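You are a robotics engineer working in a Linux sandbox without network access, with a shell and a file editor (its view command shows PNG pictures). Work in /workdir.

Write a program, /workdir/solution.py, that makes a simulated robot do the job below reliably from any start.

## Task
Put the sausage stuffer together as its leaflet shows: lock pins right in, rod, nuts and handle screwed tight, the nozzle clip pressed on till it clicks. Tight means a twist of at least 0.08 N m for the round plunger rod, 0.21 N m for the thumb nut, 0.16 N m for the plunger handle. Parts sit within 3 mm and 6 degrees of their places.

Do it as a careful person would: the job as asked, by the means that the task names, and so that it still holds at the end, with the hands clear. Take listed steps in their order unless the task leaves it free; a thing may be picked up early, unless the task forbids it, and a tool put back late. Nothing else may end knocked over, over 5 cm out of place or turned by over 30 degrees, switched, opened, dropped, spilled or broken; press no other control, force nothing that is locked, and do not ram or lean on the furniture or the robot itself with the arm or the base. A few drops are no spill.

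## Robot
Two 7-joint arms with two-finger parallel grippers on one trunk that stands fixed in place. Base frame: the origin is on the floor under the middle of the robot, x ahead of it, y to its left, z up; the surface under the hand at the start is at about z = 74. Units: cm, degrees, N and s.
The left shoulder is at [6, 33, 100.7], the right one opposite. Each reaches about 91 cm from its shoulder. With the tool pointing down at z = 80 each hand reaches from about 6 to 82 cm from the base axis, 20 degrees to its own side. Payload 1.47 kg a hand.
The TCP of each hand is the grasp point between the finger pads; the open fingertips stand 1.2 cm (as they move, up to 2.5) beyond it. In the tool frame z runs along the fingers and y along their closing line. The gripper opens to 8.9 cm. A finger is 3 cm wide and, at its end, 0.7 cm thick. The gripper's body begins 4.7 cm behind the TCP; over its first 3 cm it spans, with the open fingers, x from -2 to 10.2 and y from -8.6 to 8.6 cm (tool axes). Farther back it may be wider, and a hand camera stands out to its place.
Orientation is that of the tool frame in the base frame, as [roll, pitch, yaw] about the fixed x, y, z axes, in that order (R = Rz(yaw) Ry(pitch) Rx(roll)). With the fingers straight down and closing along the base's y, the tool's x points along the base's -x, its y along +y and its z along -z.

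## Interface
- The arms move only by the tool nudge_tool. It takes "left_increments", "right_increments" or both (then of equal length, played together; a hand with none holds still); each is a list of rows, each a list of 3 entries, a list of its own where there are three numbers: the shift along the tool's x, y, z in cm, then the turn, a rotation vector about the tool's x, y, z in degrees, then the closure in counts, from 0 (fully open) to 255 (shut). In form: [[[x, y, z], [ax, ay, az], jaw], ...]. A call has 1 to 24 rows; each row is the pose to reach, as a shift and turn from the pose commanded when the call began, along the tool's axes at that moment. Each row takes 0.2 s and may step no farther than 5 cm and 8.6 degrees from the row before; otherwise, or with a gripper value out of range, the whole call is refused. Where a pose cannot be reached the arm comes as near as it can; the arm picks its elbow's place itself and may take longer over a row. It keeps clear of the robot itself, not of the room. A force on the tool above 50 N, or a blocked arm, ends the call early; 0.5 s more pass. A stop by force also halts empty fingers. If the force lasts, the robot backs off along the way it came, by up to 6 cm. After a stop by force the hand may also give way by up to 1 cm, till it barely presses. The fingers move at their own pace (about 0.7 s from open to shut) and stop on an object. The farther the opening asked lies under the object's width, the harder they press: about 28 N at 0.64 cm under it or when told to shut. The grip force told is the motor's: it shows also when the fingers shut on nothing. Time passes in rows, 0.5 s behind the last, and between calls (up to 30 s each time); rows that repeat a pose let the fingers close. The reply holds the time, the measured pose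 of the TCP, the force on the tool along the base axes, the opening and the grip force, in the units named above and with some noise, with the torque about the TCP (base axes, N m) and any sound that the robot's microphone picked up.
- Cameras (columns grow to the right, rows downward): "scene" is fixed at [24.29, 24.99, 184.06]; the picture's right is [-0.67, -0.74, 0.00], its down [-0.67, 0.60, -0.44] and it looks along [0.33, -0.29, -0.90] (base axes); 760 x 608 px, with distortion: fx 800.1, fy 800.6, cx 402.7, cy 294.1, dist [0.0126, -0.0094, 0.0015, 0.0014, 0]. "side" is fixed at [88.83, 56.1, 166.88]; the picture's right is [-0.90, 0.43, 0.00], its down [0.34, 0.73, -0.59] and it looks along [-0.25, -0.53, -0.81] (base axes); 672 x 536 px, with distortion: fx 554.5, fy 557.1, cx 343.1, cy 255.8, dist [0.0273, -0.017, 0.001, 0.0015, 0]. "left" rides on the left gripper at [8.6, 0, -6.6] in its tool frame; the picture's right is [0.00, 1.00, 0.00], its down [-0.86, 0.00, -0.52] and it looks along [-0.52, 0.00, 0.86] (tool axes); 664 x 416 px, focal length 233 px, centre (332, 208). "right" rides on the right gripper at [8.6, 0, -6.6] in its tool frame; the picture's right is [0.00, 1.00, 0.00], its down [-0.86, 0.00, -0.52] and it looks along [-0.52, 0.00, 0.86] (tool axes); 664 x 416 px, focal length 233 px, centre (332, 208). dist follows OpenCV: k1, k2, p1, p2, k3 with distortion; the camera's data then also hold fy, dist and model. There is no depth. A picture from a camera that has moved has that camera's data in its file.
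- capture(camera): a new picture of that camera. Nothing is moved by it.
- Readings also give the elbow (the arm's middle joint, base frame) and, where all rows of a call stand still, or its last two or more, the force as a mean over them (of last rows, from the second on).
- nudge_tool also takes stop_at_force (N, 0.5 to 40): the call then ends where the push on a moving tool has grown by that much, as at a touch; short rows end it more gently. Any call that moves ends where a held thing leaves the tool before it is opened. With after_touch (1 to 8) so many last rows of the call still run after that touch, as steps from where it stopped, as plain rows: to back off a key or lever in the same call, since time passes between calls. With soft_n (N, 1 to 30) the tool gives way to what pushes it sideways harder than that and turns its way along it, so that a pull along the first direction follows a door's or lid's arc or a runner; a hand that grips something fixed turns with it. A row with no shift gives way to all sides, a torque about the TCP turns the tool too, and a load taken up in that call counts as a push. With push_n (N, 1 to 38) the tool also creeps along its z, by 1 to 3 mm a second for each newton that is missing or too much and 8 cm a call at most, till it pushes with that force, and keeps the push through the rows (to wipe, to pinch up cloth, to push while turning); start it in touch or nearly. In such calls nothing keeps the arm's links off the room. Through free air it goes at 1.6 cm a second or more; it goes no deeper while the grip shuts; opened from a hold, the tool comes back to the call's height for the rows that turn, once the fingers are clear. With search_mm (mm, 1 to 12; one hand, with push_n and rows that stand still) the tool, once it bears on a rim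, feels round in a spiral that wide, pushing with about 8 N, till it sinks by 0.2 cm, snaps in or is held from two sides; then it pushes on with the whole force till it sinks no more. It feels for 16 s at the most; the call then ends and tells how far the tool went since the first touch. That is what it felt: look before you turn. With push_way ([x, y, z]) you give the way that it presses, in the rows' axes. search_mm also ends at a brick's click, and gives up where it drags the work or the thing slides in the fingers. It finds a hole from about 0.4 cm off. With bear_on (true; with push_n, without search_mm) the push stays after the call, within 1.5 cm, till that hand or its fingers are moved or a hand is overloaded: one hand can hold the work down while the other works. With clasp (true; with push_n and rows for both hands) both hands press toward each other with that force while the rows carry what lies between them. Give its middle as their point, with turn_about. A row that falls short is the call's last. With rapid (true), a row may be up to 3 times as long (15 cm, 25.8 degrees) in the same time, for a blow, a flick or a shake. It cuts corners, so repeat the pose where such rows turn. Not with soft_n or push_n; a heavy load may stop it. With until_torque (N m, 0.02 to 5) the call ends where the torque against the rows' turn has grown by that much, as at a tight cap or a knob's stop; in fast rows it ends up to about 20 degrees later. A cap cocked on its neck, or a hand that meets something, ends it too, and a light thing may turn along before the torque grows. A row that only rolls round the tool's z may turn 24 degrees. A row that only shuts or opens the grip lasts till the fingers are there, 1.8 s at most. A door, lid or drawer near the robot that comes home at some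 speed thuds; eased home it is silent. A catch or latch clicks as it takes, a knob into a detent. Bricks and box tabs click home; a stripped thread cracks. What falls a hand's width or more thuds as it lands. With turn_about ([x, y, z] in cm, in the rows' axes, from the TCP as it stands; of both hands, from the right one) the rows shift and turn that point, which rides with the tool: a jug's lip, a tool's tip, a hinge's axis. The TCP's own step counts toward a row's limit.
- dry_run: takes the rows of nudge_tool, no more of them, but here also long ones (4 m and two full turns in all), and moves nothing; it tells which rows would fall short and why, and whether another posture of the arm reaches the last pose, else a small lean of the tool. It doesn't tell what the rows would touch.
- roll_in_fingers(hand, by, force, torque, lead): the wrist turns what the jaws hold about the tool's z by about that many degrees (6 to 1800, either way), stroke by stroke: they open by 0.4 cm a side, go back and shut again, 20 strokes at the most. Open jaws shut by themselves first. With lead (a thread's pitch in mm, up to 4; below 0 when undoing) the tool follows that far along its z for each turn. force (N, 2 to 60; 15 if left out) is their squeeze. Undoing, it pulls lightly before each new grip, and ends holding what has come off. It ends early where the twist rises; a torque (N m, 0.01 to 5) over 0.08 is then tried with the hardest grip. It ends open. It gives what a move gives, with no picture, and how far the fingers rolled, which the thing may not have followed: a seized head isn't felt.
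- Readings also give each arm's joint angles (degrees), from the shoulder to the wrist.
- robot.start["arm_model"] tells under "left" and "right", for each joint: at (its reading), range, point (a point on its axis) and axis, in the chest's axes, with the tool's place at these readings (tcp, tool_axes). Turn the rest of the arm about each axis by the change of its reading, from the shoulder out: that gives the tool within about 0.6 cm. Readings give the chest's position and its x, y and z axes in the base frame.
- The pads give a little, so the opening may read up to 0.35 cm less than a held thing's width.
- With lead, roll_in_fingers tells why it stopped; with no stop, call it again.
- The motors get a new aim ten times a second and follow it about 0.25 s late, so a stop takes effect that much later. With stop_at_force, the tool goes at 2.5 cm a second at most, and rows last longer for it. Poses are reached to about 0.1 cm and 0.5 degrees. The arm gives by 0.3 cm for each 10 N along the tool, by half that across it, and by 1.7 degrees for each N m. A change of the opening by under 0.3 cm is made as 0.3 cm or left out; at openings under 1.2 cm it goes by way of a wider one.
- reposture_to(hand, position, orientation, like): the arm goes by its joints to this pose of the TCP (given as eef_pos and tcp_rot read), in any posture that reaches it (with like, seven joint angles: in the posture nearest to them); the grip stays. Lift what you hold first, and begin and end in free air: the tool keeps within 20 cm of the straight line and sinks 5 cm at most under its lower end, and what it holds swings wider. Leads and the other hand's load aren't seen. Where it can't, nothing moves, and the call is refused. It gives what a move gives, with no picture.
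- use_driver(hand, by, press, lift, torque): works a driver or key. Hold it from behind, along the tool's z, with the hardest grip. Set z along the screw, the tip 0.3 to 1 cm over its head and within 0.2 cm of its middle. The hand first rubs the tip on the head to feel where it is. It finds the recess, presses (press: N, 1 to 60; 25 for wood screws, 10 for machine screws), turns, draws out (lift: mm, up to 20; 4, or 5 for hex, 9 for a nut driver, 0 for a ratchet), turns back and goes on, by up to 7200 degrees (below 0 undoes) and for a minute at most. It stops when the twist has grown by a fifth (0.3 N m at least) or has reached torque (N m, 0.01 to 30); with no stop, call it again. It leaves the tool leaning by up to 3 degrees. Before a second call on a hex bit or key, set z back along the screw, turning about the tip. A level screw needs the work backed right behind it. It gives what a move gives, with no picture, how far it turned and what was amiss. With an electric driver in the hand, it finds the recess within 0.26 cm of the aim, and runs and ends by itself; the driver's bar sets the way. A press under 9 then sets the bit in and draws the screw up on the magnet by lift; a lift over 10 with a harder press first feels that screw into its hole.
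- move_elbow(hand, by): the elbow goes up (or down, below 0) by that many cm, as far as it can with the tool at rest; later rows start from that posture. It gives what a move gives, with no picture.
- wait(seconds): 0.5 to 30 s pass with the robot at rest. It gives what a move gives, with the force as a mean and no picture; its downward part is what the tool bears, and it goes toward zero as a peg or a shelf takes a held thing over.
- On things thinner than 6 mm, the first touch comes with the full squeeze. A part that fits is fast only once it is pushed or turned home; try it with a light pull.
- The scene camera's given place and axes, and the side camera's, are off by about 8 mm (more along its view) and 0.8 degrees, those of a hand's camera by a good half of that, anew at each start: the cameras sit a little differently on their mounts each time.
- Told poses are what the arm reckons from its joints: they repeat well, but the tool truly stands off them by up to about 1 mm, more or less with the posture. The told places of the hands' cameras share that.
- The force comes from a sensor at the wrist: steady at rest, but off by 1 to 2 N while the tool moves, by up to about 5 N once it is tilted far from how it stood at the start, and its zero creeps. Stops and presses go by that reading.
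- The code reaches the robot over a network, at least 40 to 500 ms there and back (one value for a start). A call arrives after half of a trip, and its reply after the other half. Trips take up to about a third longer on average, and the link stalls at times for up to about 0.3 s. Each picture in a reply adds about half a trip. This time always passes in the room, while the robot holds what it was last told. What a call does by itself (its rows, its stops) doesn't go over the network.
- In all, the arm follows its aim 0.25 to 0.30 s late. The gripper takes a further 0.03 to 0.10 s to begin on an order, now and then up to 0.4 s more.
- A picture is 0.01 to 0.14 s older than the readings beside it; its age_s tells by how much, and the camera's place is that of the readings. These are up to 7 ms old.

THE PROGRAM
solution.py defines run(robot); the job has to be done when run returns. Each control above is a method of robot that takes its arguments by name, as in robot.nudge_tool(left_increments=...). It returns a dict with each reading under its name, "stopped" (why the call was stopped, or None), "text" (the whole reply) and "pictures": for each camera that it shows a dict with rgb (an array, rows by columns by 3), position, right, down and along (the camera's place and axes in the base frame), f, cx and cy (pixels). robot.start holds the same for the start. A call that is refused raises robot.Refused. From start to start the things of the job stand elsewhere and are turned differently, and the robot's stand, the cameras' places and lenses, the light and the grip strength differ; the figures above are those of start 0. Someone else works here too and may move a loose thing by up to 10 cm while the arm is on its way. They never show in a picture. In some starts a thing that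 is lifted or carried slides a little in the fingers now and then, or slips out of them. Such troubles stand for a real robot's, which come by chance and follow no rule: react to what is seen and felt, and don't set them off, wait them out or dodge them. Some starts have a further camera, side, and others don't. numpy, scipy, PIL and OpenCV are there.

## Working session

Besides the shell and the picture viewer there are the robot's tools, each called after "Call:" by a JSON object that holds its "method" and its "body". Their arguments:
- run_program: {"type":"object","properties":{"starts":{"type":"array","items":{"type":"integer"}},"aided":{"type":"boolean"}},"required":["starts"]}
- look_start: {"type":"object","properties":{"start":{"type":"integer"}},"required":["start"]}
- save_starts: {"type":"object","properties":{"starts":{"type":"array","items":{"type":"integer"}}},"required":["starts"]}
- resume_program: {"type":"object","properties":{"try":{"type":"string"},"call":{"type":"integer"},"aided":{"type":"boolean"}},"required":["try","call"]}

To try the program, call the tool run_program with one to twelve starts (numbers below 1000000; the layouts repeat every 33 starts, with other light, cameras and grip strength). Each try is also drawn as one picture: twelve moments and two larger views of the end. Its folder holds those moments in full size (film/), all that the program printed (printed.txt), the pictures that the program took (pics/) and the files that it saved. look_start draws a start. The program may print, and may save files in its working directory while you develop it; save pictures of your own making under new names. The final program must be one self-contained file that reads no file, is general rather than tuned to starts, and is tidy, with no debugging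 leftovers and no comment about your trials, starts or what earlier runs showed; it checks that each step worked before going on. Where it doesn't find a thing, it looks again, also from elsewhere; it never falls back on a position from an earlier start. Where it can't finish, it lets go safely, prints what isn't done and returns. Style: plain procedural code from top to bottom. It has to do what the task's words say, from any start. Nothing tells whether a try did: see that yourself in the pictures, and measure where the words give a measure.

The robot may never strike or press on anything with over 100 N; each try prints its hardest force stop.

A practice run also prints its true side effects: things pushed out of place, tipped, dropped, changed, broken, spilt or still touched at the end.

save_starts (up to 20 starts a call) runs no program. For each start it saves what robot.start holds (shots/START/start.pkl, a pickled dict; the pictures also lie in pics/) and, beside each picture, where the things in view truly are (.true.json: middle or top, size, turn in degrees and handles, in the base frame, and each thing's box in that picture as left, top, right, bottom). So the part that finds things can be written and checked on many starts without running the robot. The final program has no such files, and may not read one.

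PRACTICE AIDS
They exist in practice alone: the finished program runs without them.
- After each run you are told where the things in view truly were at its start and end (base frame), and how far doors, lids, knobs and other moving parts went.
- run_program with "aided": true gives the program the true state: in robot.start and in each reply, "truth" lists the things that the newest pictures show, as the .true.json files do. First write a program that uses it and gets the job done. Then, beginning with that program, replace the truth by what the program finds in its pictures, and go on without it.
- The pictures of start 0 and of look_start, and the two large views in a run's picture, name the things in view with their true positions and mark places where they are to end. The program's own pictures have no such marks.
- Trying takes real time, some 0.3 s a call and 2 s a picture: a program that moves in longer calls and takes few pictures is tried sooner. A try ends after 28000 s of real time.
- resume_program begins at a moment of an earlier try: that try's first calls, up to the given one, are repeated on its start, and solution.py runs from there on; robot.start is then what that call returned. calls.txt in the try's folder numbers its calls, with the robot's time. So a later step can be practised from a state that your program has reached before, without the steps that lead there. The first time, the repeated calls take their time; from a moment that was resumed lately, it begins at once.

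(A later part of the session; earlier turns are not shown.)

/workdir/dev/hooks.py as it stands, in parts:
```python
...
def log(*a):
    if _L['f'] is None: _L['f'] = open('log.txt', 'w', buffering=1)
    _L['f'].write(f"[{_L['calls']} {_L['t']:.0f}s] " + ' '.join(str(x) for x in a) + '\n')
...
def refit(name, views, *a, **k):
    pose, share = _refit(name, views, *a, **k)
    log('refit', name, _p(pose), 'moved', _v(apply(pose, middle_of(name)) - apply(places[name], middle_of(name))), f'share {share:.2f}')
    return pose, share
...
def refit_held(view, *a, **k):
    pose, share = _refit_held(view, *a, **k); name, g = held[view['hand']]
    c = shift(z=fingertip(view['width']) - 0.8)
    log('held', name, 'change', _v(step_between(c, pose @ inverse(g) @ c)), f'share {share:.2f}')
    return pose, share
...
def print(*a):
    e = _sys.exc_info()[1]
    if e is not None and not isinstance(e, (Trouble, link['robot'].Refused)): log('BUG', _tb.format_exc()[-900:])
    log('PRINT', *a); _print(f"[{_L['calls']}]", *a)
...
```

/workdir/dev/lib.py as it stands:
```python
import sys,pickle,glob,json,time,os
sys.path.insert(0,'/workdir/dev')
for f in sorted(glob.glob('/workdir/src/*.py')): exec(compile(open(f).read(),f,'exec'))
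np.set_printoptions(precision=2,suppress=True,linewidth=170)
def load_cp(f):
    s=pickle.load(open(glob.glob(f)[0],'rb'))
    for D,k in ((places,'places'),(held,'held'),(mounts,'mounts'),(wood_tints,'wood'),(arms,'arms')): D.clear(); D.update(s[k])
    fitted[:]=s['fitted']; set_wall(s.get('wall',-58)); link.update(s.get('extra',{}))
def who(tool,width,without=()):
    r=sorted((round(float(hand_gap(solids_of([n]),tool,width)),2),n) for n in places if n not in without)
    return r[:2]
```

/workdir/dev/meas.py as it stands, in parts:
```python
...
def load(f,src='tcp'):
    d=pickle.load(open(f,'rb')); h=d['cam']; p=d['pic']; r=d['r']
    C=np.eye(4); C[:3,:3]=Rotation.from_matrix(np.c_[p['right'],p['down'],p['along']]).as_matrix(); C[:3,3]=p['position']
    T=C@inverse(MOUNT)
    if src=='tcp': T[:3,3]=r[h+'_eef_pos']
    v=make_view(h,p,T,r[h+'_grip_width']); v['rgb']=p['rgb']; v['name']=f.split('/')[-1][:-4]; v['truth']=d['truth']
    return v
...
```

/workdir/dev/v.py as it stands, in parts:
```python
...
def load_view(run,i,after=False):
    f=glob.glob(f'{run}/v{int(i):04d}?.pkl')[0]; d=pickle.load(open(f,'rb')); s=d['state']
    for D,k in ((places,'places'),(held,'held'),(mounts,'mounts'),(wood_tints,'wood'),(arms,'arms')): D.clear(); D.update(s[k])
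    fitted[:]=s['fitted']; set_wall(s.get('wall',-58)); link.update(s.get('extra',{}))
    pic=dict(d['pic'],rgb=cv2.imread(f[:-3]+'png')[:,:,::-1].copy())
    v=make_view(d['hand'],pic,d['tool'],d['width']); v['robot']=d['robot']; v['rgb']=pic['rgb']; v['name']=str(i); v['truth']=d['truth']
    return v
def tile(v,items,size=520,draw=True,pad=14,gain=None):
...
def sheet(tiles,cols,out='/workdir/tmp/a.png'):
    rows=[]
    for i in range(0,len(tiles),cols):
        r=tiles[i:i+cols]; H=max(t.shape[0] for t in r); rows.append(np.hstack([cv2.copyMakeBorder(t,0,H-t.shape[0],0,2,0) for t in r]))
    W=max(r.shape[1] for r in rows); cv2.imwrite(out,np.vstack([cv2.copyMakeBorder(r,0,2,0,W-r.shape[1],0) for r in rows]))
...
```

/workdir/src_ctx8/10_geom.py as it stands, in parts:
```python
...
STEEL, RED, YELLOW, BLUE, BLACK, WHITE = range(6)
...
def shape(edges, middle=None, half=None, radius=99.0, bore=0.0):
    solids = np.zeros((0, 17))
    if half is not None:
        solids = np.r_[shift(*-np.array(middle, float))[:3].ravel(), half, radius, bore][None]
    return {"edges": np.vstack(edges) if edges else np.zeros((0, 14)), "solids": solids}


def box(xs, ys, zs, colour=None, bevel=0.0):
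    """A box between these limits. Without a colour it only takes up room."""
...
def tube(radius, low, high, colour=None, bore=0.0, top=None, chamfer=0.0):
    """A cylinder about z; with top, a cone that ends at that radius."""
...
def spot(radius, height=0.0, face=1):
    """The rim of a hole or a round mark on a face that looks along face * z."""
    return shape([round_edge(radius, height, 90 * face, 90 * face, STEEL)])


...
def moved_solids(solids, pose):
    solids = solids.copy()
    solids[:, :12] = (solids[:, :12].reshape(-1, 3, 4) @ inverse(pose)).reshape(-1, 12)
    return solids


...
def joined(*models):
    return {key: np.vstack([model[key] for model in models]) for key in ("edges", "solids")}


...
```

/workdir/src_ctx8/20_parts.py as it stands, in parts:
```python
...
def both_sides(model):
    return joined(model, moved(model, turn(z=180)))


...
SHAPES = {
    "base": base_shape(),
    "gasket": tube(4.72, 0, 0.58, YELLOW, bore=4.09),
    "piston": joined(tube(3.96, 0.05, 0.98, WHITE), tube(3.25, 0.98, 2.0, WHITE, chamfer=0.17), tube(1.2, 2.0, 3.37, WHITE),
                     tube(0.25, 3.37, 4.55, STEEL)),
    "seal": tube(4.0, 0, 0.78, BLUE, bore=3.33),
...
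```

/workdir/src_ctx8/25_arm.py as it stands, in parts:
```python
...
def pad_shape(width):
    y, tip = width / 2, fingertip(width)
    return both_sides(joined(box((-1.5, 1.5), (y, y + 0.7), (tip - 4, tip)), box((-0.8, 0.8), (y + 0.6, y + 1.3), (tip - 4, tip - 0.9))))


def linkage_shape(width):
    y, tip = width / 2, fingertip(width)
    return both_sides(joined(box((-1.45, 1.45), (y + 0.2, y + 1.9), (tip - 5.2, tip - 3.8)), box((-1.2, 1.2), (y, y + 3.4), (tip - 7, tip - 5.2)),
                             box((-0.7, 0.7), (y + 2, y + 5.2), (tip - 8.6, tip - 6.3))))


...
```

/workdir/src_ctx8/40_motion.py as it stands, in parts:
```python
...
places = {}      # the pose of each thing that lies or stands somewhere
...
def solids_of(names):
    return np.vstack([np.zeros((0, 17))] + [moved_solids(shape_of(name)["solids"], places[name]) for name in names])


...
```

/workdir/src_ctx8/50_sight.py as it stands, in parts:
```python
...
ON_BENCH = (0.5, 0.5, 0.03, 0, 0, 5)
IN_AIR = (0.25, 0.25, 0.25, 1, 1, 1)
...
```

View /workdir/tmp/a.png

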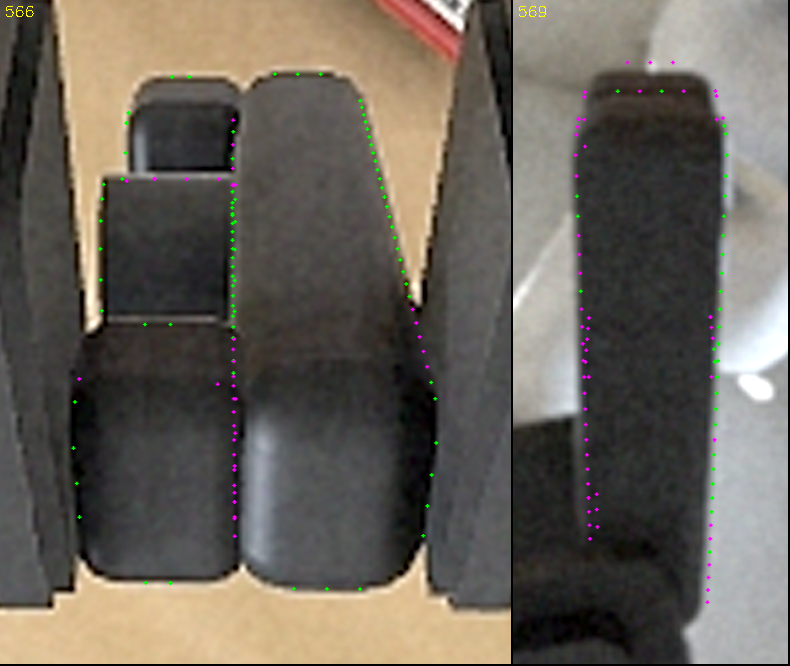

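```bash
cd /workdir && cat src/10_geom.py | sed -n 60,227p; cat src/30_vision.py
```

```text
def heading(vector):
    return np.degrees(np.arctan2(vector[1], vector[0]))


def levelled(pose, height):
    return shift(*pose[:2, 3], height) @ turn(z=heading(pose[:3, 0]))


def wrapped(angle, period=360.0):
    return (angle + period / 2) % period - period / 2


def ramp(values, zero, one):
    return np.clip((values - zero) / (one - zero), 0, 1)


def angle_between(one, two):
    return np.degrees(np.arccos(np.clip(unit(one) @ unit(two), -1, 1)))


# ---------------------------------------------------------------- shapes
# A shape holds points on its edges and the solids it is made of. An edge point is a row of
# place, tangent, the normals of its two faces, the radius of its rounding, and its colour.
# A solid is a row of its inverse pose, half sizes, outer radius and bore radius.

STEEL, RED, YELLOW, BLUE, BLACK, WHITE = range(6)
EDGE_STEP = 0.3


def edge_rows(place, tangent, first, second, radius, colour):
    rows = np.zeros((len(place), 14))
    rows[:, 0:3], rows[:, 3:6], rows[:, 6:9], rows[:, 9:12] = place, tangent, first, second
    rows[:, 12], rows[:, 13] = radius, colour
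    return rows


def straight_edge(start, end, first, second, radius, colour):
    start, end = np.array(start, float), np.array(end, float)
    count = max(2, int(np.linalg.norm(end - start) / EDGE_STEP))
    share = (np.arange(count)[:, None] + 0.5) / count
    radius = np.interp(share[:, 0], (0, 1), np.broadcast_to(radius, 2))
    return edge_rows(start + share * (end - start), unit(end - start), first, second, radius, colour)


def round_edge(radius, height, first, second, colour):
    """A circle about z between two faces whose normals rise from the outward direction by these angles."""
    count = max(14, int(2 * np.pi * radius / EDGE_STEP))
    angle = np.arange(count) * 2 * np.pi / count
    out = np.c_[np.cos(angle), np.sin(angle), np.zeros(count)]
    normals = [np.cos(rise) * out + np.sin(rise) * Z for rise in np.radians([first, second])]
    return edge_rows(radius * out + height * Z, np.cross(Z, out), *normals, 0, colour)


def shape(edges, middle=None, half=None, radius=99.0, bore=0.0):
    solids = np.zeros((0, 17))
    if half is not None:
        solids = np.r_[shift(*-np.array(middle, float))[:3].ravel(), half, radius, bore][None]
    return {"edges": np.vstack(edges) if edges else np.zeros((0, 14)), "solids": solids}


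def box(xs, ys, zs, colour=None, bevel=0.0):
    """A box between these limits. Without a colour it only takes up room."""
    limits = np.sort(np.array([xs, ys, zs], float))
    middle, half = limits.mean(1), np.diff(limits)[:, 0] / 2
    edges = []
    for along, one, two in itertools.product(range(3) if colour is not None else (), (-1, 1), (-1, 1)):
        axes = np.roll(np.eye(3), -along, 0) * [[1], [one], [two]]
        corner, reach = middle + (axes[1] + axes[2]) * (half - bevel), axes[0] * (half - bevel)
        edges.append(straight_edge(corner - reach, corner + reach, axes[1], axes[2], bevel, colour))
    return shape(edges, middle, half - 0.3 * bevel)


def tube(radius, low, high, colour=None, bore=0.0, top=None, chamfer=0.0):
    """A cylinder about z; with top, a cone that ends at that radius."""
    top, neck = radius if top is None else top, high - chamfer
    edges = []
    if colour is not None:
        edges = [round_edge(radius, low, 0, -90, colour), round_edge(top, neck, 0, 45 if chamfer else 90, colour),
                 straight_edge(low * Z, neck * Z, 0, 0, (radius, top), colour), straight_edge(neck * Z, low * Z, 0, 0, (top, radius), colour)]
        edges += [round_edge(top - chamfer, high, 45, 90, colour)] if chamfer else []
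        edges += [round_edge(bore, low, 180, -90, colour), round_edge(bore, high, 180, 90, colour)] if bore else []
    least = min(radius, top)
    body = shape(edges, (low + neck) / 2 * Z, (least, least, (neck - low) / 2), least, bore)
    return joined(body, tube(top - chamfer, neck - chamfer, high, bore=bore)) if chamfer else body


def hexagon(flats, low, high, colour):
    """A six-sided prism about z with two corners on the y axis."""
    edges = []
    for angle in range(0, 360, 60):
        spin, side = turn(z=angle), flats / 2 / np.sqrt(3)
        face, next_face = spin[:3, 0], turn(z=angle + 60)[:3, 0]
        a, b, c, d = apply(spin, [(flats / 2, y, z) for z in (low, high) for y in (-side, side)])
        edges += [straight_edge(a, b, face, (0, 0, -1), 0, colour), straight_edge(c, d, face, (0, 0, 1), 0, colour),
                  straight_edge(b, d, face, next_face, 0, colour)]
    return shape(edges, (0, 0, (low + high) / 2), (flats / 2, flats / 2, (high - low) / 2), flats / 2)


def spot(radius, height=0.0, face=1):
    """The rim of a hole or a round mark on a face that looks along face * z."""
    return shape([round_edge(radius, height, 90 * face, 90 * face, STEEL)])


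def patch(xs, ys, height):
    """The rim of a square hole or a label on a face that looks along z."""
    corners = [(xs[i], ys[j], height) for i, j in ((0, 0), (1, 0), (1, 1), (0, 1))]
    return shape([straight_edge(corners[k - 1], corners[k], (0, 0, 1), (0, 0, 1), 0, STEEL) for k in range(4)])


def moved_solids(solids, pose):
    solids = solids.copy()
    solids[:, :12] = (solids[:, :12].reshape(-1, 3, 4) @ inverse(pose)).reshape(-1, 12)
    return solids


def moved(model, pose):
    edges = model["edges"].copy()
    edges[:, :12] = (edges[:, :12].reshape(-1, 4, 3) @ pose[:3, :3].T).reshape(-1, 12)
    edges[:, :3] += pose[:3, 3]
    return {"edges": edges, "solids": moved_solids(model["solids"], pose)}


def joined(*models):
    return {key: np.vstack([model[key] for model in models]) for key in ("edges", "solids")}


def into_solids(solids, points):
    frames = solids[:, :12].reshape(-1, 3, 4)
    return frames[:, :, :3] @ np.asarray(points, float).T + frames[:, :, 3:]


def distances(solids, points):
    """How far each solid is from each point; below zero where the point is inside."""
    local = into_solids(solids, points)
    radial = np.hypot(local[:, 0], local[:, 1])
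    x, y, z = (np.abs(local) - solids[:, 12:15, None]).transpose(1, 0, 2)
    is_tube, bore = solids[:, 15, None] < 99, np.where(solids[:, 16, None] > 0, solids[:, 16, None], -99)
    x, y = np.where(is_tube, np.maximum(radial - solids[:, 15, None], bore - radial), x), np.where(is_tube, -99, y)
    return np.sqrt(np.maximum(x, 0) ** 2 + np.maximum(y, 0) ** 2 + np.maximum(z, 0) ** 2) + np.minimum(np.maximum(np.maximum(x, y), z), 0)


def gap(solids, balls):
    """The least room, up to 4 cm, between the solids and balls given as rows of centre and radius."""
    middle = balls[:, :3].mean(0)
    size = (np.linalg.norm(balls[:, :3] - middle, axis=1) + balls[:, 3]).max()
    near = solids[distances(solids, [middle])[:, 0] < size + 4]
    return (distances(near, balls[:, :3]) - balls[:, 3]).min(initial=4.0)


def hidden(solids, eye, points, margin=0.04, beyond=1.0):
    """Which sight lines from the eye to the points pass through a solid."""
    if not len(solids) or not len(points):
        return np.zeros(len(points), bool)
    start = into_solids(solids, [eye])
    way = into_solids(solids, points) - start + 1e-9
    half = solids[:, 12:15, None] - margin
    one, two = (-half - start) / way, (half - start) / way
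    enter = np.maximum(np.minimum(one, two).max(1), 0)
    leave = np.minimum(np.maximum(one, two).min(1), beyond)
    flat = way[:, 0] ** 2 + way[:, 1] ** 2
    middle = -(start[:, 0] * way[:, 0] + start[:, 1] * way[:, 1]) / flat
    miss = start[:, 0] ** 2 + start[:, 1] ** 2 - middle ** 2 * flat
    outer = np.sqrt(np.maximum((solids[:, 15, None] - margin) ** 2 - miss, 0) / flat)
    inner = np.sqrt(np.maximum((solids[:, 16, None] + margin) ** 2 - miss, 0) / flat)
    enter, leave = np.maximum(enter, middle - outer), np.minimum(leave, middle + outer)
    in_bore = (solids[:, 16, None] > 0) & (enter > middle - inner) & (leave < middle + inner)
    return ((enter < leave) & ~in_bore).any(0)


# ---------------------------------------------------------------- pictures
# A view holds a hand camera's picture, the tool's pose and the opening when it was taken.

MOUNT = shift(8.62, 0, -6.6) @ turn(y=-31.1) @ turn(z=90)
mounts = {hand: MOUNT for hand in HANDS}
wood_tints = {}


def tints(rgb):
    """Red over green, green over blue and brightness, all as logarithms."""
    logs = np.log(cv2.GaussianBlur(rgb.astype(np.float32), (0, 0), 0.6) + 6)
    return logs[..., 0] - logs[..., 1], logs[..., 1] - logs[..., 2], logs[..., 1]


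def learn_wood(hand, picture):
    """The bench fills most of the first picture; all colours are judged against it."""
    warm, yellow, _ = (plane[40:230, 130:530].ravel() for plane in tints(picture["rgb"]))
    tint = np.median(warm), np.median(yellow)
    for width in (0.15, 0.1, 0.06):
        near = np.hypot(warm - tint[0], yellow - tint[1]) < width
        tint = np.median(warm[near]), np.median(yellow[near])
    wood_tints[hand] = tint


def colour_maps(hand, rgb):
    """For each colour of the kit, how much each pixel looks like it."""
    warm, yellow, light = tints(rgb)
    warm, yellow = warm - wood_tints[hand][0], yellow - wood_tints[hand][1]
    wood = (np.hypot(warm, yellow) < 0.11).astype(np.float32)
    level = np.median(light[wood > 0]) if wood.sum() > 500 else np.percentile(light, 70)
    total, weight = (cv2.resize(cv2.GaussianBlur(cv2.resize(plane, (42, 26), interpolation=cv2.INTER_AREA), (0, 0), 3),
                                wood.shape[::-1]) for plane in (wood * light, wood))
    light = light - (total + 0.05 * level) / (weight + 0.05)
    red = ramp(warm, 0.15, 0.55) * ramp(yellow, 0.4, 0.15)
    blue = ramp(-warm - yellow, 0.7, 1.2)
    black = ramp(-light - yellow, 0.6, 1.3) * ramp(warm, 0.3, 0.12) * (1 - blue)
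    white = ramp(-yellow, 0.1, 0.26) * ramp(light, -0.35, 0.05) * ramp(warm, 0.15, 0) * (1 - blue)
    return np.dstack([0 * red, red, ramp(yellow, 0.15, 0.65), blue, black, white]).astype(np.float32)


def make_view(hand, picture, tool, width):
    rgb = cv2.GaussianBlur(picture["rgb"].astype(np.float32), (0, 0), 0.5)
    shades = np.dstack([rgb.mean(2), 1.6 * (rgb[..., 0] - rgb[..., 1]), 1.6 * (rgb[..., 1] - rgb[..., 2])])
    return {"hand": hand, "tool": tool, "width": width, "shades": shades, "colours": colour_maps(hand, picture["rgb"]),
            "f": picture["f"], "centre": np.array([picture["cx"], picture["cy"]]) - 0.5}


def camera_of(view):
    return view["tool"] @ mounts[view["hand"]]


def pixels_of(view, seen):
    """The pixels of points that are given in the camera's axes."""
    return view["centre"] + view["f"] * seen[..., :2] / np.maximum(seen[..., 2:], 0.1)


def sample(image, pixels):
    flat = pixels.reshape(len(pixels), -1, 2).astype(np.float32)
    values = cv2.remap(image, flat, None, cv2.INTER_LINEAR, borderMode=cv2.BORDER_REPLICATE)
    return values.reshape(pixels.shape[:-1] + image.shape[2:])


def outline(view, model, pose, others, camera=None, thin=1):
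    """The model's edge points that the camera can see, with their outward normals in the picture."""
    into_camera = inverse(camera_of(view) if camera is None else camera) @ pose
    eye = inverse(into_camera)[:3, 3]
    edges = model["edges"][::thin]
    sight = unit(eye - edges[:, :3])
    first, second = (edges[:, 6:9] * sight).sum(1), (edges[:, 9:12] * sight).sum(1)
    smooth = ~edges[:, 6:12].any(1)
    rim = smooth | ((first > 0) != (second > 0))
    keep = rim | ((np.minimum(first, second) > 0.15) & (edges[:, 12] < 0.12))
    edges, sight, rim, smooth = edges[keep], sight[keep], rim[keep], smooth[keep]
    faces = edges[:, 6:9] + edges[:, 9:12]
    out = unit(np.cross(edges[:, 3:6], sight))
    out[(out * faces).sum(1) < 0] *= -1
    square = np.cross(edges[:, 3:6], np.cross(eye - edges[:, :3], edges[:, 3:6]))
    lean = np.minimum(edges[:, 12:13] / np.linalg.norm(square, axis=1, keepdims=True), 0.99)
    out = np.sqrt(1 - lean ** 2) * out + lean * unit(square)
    points = edges[:, :3] + edges[:, 12:13] * np.where(rim[:, None], out, unit(faces))
    seen = apply(into_camera, points)
    pixels = pixels_of(view, seen)
    along = pixels_of(view, apply(into_camera, points + 0.01 * edges[:, 3:6])) - pixels
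    normals = unit(along[:, ::-1] * (1, -1))
    normals[(normals * (pixels_of(view, apply(into_camera, points + 0.01 * out)) - pixels)).sum(1) < 0] *= -1
    keep = (seen[:, 2] > 1) & (pixels > 4).all(1) & (pixels < np.array(view["shades"].shape[1::-1]) - 5).all(1)
    keep &= np.linalg.norm(np.cross(edges[:, 3:6], sight), axis=1) > 0.25
    keep[keep] = ~hidden(model["solids"], eye, points[keep] + 0.03 * sight[keep])
    keep[keep] = ~hidden(moved_solids(others, inverse(pose)), eye, points[keep] + 0.2 * sight[keep], margin=-0.03)
    free = rim.copy()
    free[keep] &= ~hidden(model["solids"], eye, points[keep] + 0.12 * out[keep], beyond=3)
    return {"points": points[keep], "pixels": pixels[keep], "normals": normals[keep], "free": free[keep],
            "colour": np.where(free, edges[:, 13], STEEL)[keep].astype(int)}


def match_edges(view, edge, reach):
    """For each edge point, where along its normal the picture has an edge, and how clear that is."""
    offsets = np.arange(-reach - 2, reach + 2.1, 0.5)
    across = edge["normals"][:, None, ::-1] * (1, -1)
    line = edge["pixels"][:, None] + offsets[:, None] * edge["normals"][:, None]
    shades = sum(sample(view["shades"], line + side * across) for side in (-1.2, 0, 1.2)) / 3
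    slope = np.linalg.norm(shades[:, 2:] - shades[:, :-2], axis=2)
    peak = (slope[:, 3:-3] >= slope[:, 2:-4]) & (slope[:, 3:-3] > slope[:, 4:-2])
    sharp = slope[:, 3:-3] - 0.35 * (slope[:, :-6] + slope[:, 6:])
    clear = np.maximum(sharp, 0) / (shades[:, 4:-4, 0] + 12)
    clear = clear / (clear + 0.06)
    for colour in set(edge["colour"]) - {STEEL}:
        rows = edge["colour"] == colour
        likeness = sample(np.ascontiguousarray(view["colours"][..., colour]), line[rows])
        clear[rows] *= 0.3 + 0.9 * np.clip(likeness[:, :-8] - likeness[:, 8:], -0.2, 0.8)
    best = (peak * clear * np.exp(-0.5 * (offsets[4:-4] / reach) ** 2)).argmax(1)
    rows = np.arange(len(best))
    before, at, after = (slope[rows, best + k] for k in (2, 3, 4))
    fine = np.clip(0.25 * (after - before) / np.maximum(2 * at - before - after, 1e-6), -0.25, 0.25)
    return offsets[4:-4][best] + fine, (peak * clear)[rows, best]


def fit(scenes, spread, reaches, first=0.0):
    """Find the numbers that bring modelled edges onto the pictured ones.

    scenes(numbers) lists (view, camera, model, pose, other solids); the numbers are expected
    within their spread of zero. Returns them, the share of edges met, and their count.
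    """
    spread = np.asarray(spread, float)
    numbers, share, count = first + np.zeros(len(spread)), 0.0, 0
    for reach in reaches:
        now = scenes(numbers)
        nudged = [scenes(numbers + 1e-3 * row) for row in np.eye(len(spread))]
        slopes, misses, weights = [], [], []
        for index, (view, camera, model, pose, others) in enumerate(now):
            edge = outline(view, model, pose, others, camera)
            if len(edge["points"]) < 4:
                continue
            miss, clear = match_edges(view, edge, reach)
            moves = [pixels_of(view, apply(inverse(scene[index][1]) @ scene[index][3], edge["points"])) - edge["pixels"]
                     for scene in nudged]
            slopes.append((np.array(moves) * edge["normals"]).sum(2).T / 1e-3)
            misses.append(miss)
            weights.append(clear ** 2)
        if not slopes:
            return numbers, 0.0, 0
        slopes, misses, weights = np.vstack(slopes), np.hstack(misses), np.hstack(weights)
        step = np.zeros(len(spread))
        for scale in np.linspace(reach, max(0.5, reach / 5), 5):
            trust = weights / (1 + ((misses - slopes @ step) / scale) ** 2) ** 2
            step = np.linalg.solve((slopes.T * trust) @ slopes + np.diag(spread ** -2), slopes.T @ (trust * misses) - numbers / spread ** 2)
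        numbers = numbers + step
        share = np.mean(ramp(np.sqrt(weights), 0.15, 0.5) * ramp(abs(misses - slopes @ step), 1.6, 0.8))
        count = len(misses)
    return numbers, share, count
```

```bash
cd /workdir && sed -n 30,60p dev/v.py; cat > tmp/h.py <<'EOF'
exec(open('/workdir/dev/v.py').read().split("if __name__")[0])
T=[]
for run,i in (('32',677),('9',543),('13',646),('6',586),('13',764),('11',633)):
    v=load_view(f'runs/041_start{run}',i)
    pose,share=refit('handle',[v],IN_AIR if places['handle'][2,3]>90 else ON_BENCH)
    print(run,i,share)
    T.append(tile(v,[(SHAPES['handle'],pose,np.vstack([v['robot'],solids_of(o for o in places if o!='handle')]))],400))
sheet(T,3)
EOF
python3 tmp/h.py
```

```text
    fingers=moved_solids(joined(pad_shape(v['width']),linkage_shape(v['width']))['solids'],v['tool'])
    for n in names:
        if n in places: it.append((shape_of(n),places[n],np.vstack([solids_of(o for o in places if o!=n),v['robot']])))
        for h,(m,g) in held.items():
            if m==n: it.append((shape_of(n),(v['tool'] if h==v['hand'] else arms[h]['pose'])@g,np.vstack([solids_of(places),fingers])))
    return it
if __name__=='__main__':
    a=sys.argv; run=sorted(glob.glob('/workdir/runs/'+a[1]+'*'))[0]; cols=int(a[3]) if len(a)>3 else 3; size=int(a[4]) if len(a)>4 else 520
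    names=a[5].split(',') if len(a)>5 else []
    T=[]
    for i in a[2].split():
        v=load_view(run,i); T.append(tile(v,items_of(v,names),size,draw=len(a)<7))
    sheet(T,cols)
32 677 0.4488973027421621
9 543 0.5416107914155835
13 646 0.5359998506528383
6 586 0.5588065326192168
13 764 0.4938630059401741
11 633 0.219041131451861
```

View /workdir/tmp/a.png

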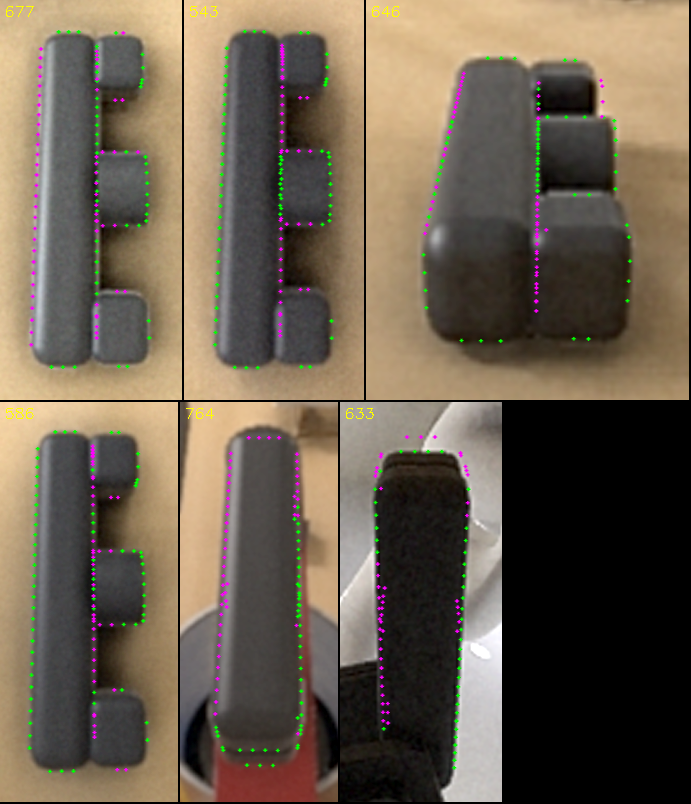

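```bash
cd /workdir && python3 - <<'EOF'
import json,glob,collections
S=collections.defaultdict(collections.Counter)
for f in glob.glob('shots/*/**/*.true.json',recursive=True):
    d=json.load(open(f)); 
    L=d if isinstance(d,list) else d.get('things') or list(d.values())[0]
    for t in L:
        if 'handle' in t['name'] or 'clip' in t['name']: S[t['name']][tuple(t['size'])]+=1
print(t)
for k in S: print(k,S[k].most_common(8))
EOF
```

```text
{'name': 'nozzle clip', 'centre': [44.9, 18.3, 74.7], 'size': [5.9, 1.4, 2.8], 'yaw': -43.0, 'tilt': 90, 'foot_top_z': [74.0, 75.4], 'box': [316, 125, 350, 162]}
plunger handle [((9.6, 2.2, 3.2), 160)]
nozzle clip [((5.9, 1.4, 2.8), 160)]
```

```bash
cd /workdir && cat > tmp/h2.py <<'EOF'
exec(open('/workdir/dev/v.py').read().split("if __name__")[0])
import re
from multiprocessing import Pool
cases=[]
for f in sorted(glob.glob('runs/041_*/log.txt')+glob.glob('runs/038_*/log.txt')):
    run=f[:-8]; seen=set()
    for l in open(f):
        m=re.match(r'\[(\d+) \d+s\] (refit|held) handle',l)
        if m and (m[1],m[2]) not in seen and glob.glob(f'{run}/v{int(m[1]):04d}?.pkl') and len(seen)<9: seen.add((m[1],m[2])); cases.append((run,int(m[1]),m[2]))
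def model(w=1.02,top=3.14,bev=0.4,L=4.75,hub=1.08,fw=1.0,fb=0.48,fin=2.93,f0=0,cut=True):
    m=joined(box((-w,w),(-L,L),(1.42,top),BLACK,bev),tube(hub,0,1.42,BLACK),spot(0.31,0,-1),both_sides(box((-fw,fw),(fin,L),(f0,1.42),BLACK,fb)))
    e=m['edges']
    if cut: m['edges']=e[(abs(e[:,2]-1.42)>0.55)|(abs(e[:,5])>0.5)]
    return m
V=[]
for run,i,k in cases:
    v=load_view(run,i); V.append((v,k,dict(places),dict(held),dict(mounts),run))
def ev(kw):
    SHAPES['handle']=model(**kw); R={}
    for v,k,P,H,M,run in V:
        for D,S in ((places,P),(held,H),(mounts,M)): D.clear(); D.update(S)
        if k=='held':
            if v['hand'] not in held: continue
            s=refit_held(v,tries=2)[1]
        elif 'handle' not in places:
            continue
        else:
            z=places['handle'][2,3]; k='bench' if z<80 else 'air' if places['handle'][0,3]<48 else 'seat'
            s=refit('handle',[v],{'bench':ON_BENCH,'air':IN_AIR,'seat':(0.25,0.25,0.25,2,2,4)}[k],2)[1]
        R.setdefault(k,[]).append(s)
    return kw,{k:(len(x),round(float(np.mean(x)),2),round(float(np.min(x)),2)) for k,x in R.items()}
if __name__=='__main__':
    with Pool(2) as p:
        for r in p.imap(ev,eval(sys.argv[1])): print(r,flush=True)
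EOF
time OMP_NUM_THREADS=1 python3 tmp/h2.py "[dict(cut=False),{},dict(w=1.1),dict(w=1.1,bev=0.6),dict(top=3.2,bev=0.55),dict(top=3.08),dict(L=4.8),dict(fw=1.1),dict(f0=0.08),dict(fin=2.85)]"
```

```text
({'cut': False}, {'bench': (20, 0.62, 0.45), 'held': (81, 0.58, 0.12), 'air': (19, 0.58, 0.22), 'seat': (15, 0.7, 0.12)})
({}, {'bench': (20, 0.76, 0.42), 'held': (81, 0.62, 0.01), 'air': (19, 0.61, 0.22), 'seat': (15, 0.69, 0.1)})
({'w': 1.1}, {'bench': (20, 0.74, 0.4), 'held': (81, 0.51, 0.0), 'air': (19, 0.63, 0.18), 'seat': (15, 0.66, 0.1)})
({'w': 1.1, 'bev': 0.6}, {'bench': (20, 0.65, 0.49), 'held': (81, 0.55, 0.01), 'air': (19, 0.6, 0.22), 'seat': (15, 0.65, 0.09)})
({'top': 3.2, 'bev': 0.55}, {'bench': (20, 0.73, 0.42), 'held': (81, 0.61, 0.03), 'air': (19, 0.57, 0.21), 'seat': (15, 0.68, 0.11)})
({'top': 3.08}, {'bench': (20, 0.72, 0.4), 'held': (81, 0.59, 0.01), 'air': (19, 0.61, 0.21), 'seat': (15, 0.68, 0.09)})
({'L': 4.8}, {'bench': (20, 0.74, 0.37), 'held': (81, 0.6, 0.04), 'air': (19, 0.6, 0.21), 'seat': (15, 0.69, 0.09)})
({'fw': 1.1}, {'bench': (20, 0.76, 0.39), 'held': (81, 0.58, 0.05), 'air': (19, 0.59, 0.21), 'seat': (15, 0.69, 0.12)})
({'f0': 0.08}, {'bench': (20, 0.74, 0.45), 'held': (81, 0.59, 0.02), 'air': (19, 0.61, 0.22), 'seat': (15, 0.68, 0.1)})
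({'fin': 2.85}, {'bench': (20, 0.77, 0.45), 'held': (81, 0.62, 0.01), 'air': (19, 0.61, 0.22), 'seat': (15, 0.69, 0.1)})
real	0m29.963s
user	0m47.860s
sys	0m2.005s
```

```bash
cd /workdir && cat > tmp/h3.py <<'EOF'
exec(open('/workdir/tmp/h2.py').read().split("if __name__")[0])
SHAPES['handle']=model(**eval(sys.argv[1])); R=[]
for v,k,P,H,M,run in V:
    for D,S in ((places,P),(held,H),(mounts,M)): D.clear(); D.update(S)
    if k=='held':
        if v['hand'] not in held: continue
        g,s=refit_held(v); pose=v['tool']@g; o=np.vstack([solids_of(places),moved_solids(joined(pad_shape(v['width']),linkage_shape(v['width']))['solids'],v['tool'])])
    elif 'handle' not in places: continue
    else:
        z=places['handle'][2,3]; k='bench' if z<80 else 'air' if places['handle'][0,3]<48 else 'seat'
        pose,s=refit('handle',[v],{'bench':ON_BENCH,'air':IN_AIR,'seat':(0.25,0.25,0.25,2,2,4)}[k]); o=np.vstack([v['robot'],solids_of(o for o in places if o!='handle')])
    v['name']=f"{run[5:8]}-{run[14:]} {v['name']} {k} {s:.2f}"
    R.append((s,k,run,tile(v,[(SHAPES['handle'],pose,o)],330),v['name']))
R.sort(key=lambda r:r[0]); T=[]; seen=set()
for s,k,run,t,n in R:
    if (k,run) not in seen and len(T)<12: seen.add((k,run)); T.append(cv2.copyMakeBorder(t,0,0,0,max(0,200-t.shape[1]),0)); print(n)
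sheet(T,6)
EOF
OMP_NUM_THREADS=1 python3 tmp/h3.py "dict(fin=2.87)"
```

```text
Traceback (most recent call last):
  File "/workdir/tmp/h3.py", line 1, in <module>
    exec(open('/workdir/tmp/h2.py').read().split("if __name__")[0])
    ~~~~^^^^^^^^^^^^^^^^^^^^^^^^^^^^^^^^^^^^^^^^^^^^^^^^^^^^^^^^^^^
  File "<string>", line 1
    exec(open('/workdir/dev/v.py').read().split("
                                                ^
SyntaxError: unterminated string literal (detected at line 1)
```

View /workdir/tmp/a.png

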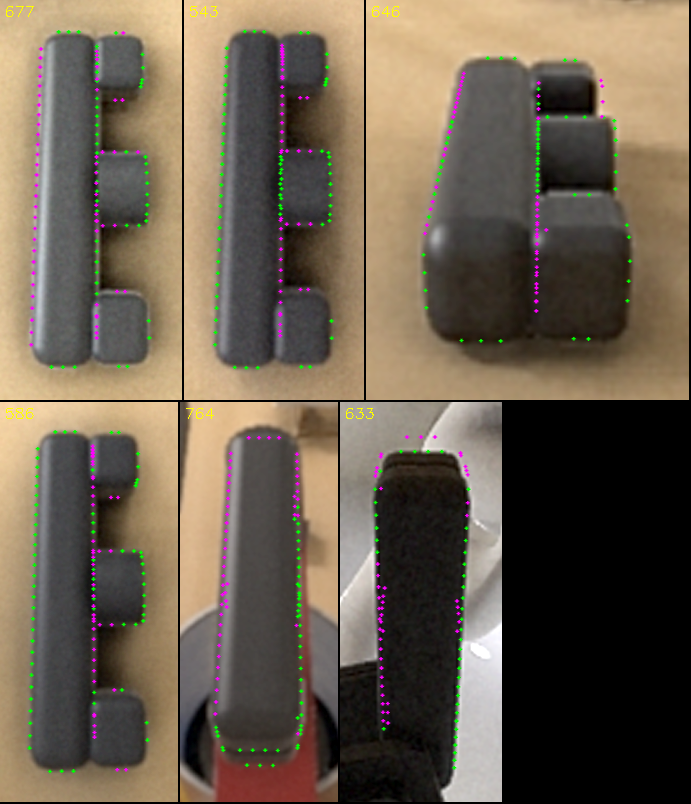

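```bash
cd /workdir && sed -i '1s/.*/exec(open("\/workdir\/tmp\/h2.py").read().rsplit("if __name__",1)[0])/' tmp/h3.py && OMP_NUM_THREADS=1 python3 tmp/h3.py "dict(fin=2.87)"
```

```text
038-8 699 held 0.01
038-4 752 seat 0.17
041-10 581 air 0.22
041-11 633 air 0.22
041-7 591 held 0.40
041-13 651 held 0.43
041-3 637 held 0.44
041-6 606 held 0.44
041-11 625 held 0.45
038-24 621 held 0.45
041-32 677 bench 0.46
041-5 626 held 0.46
```

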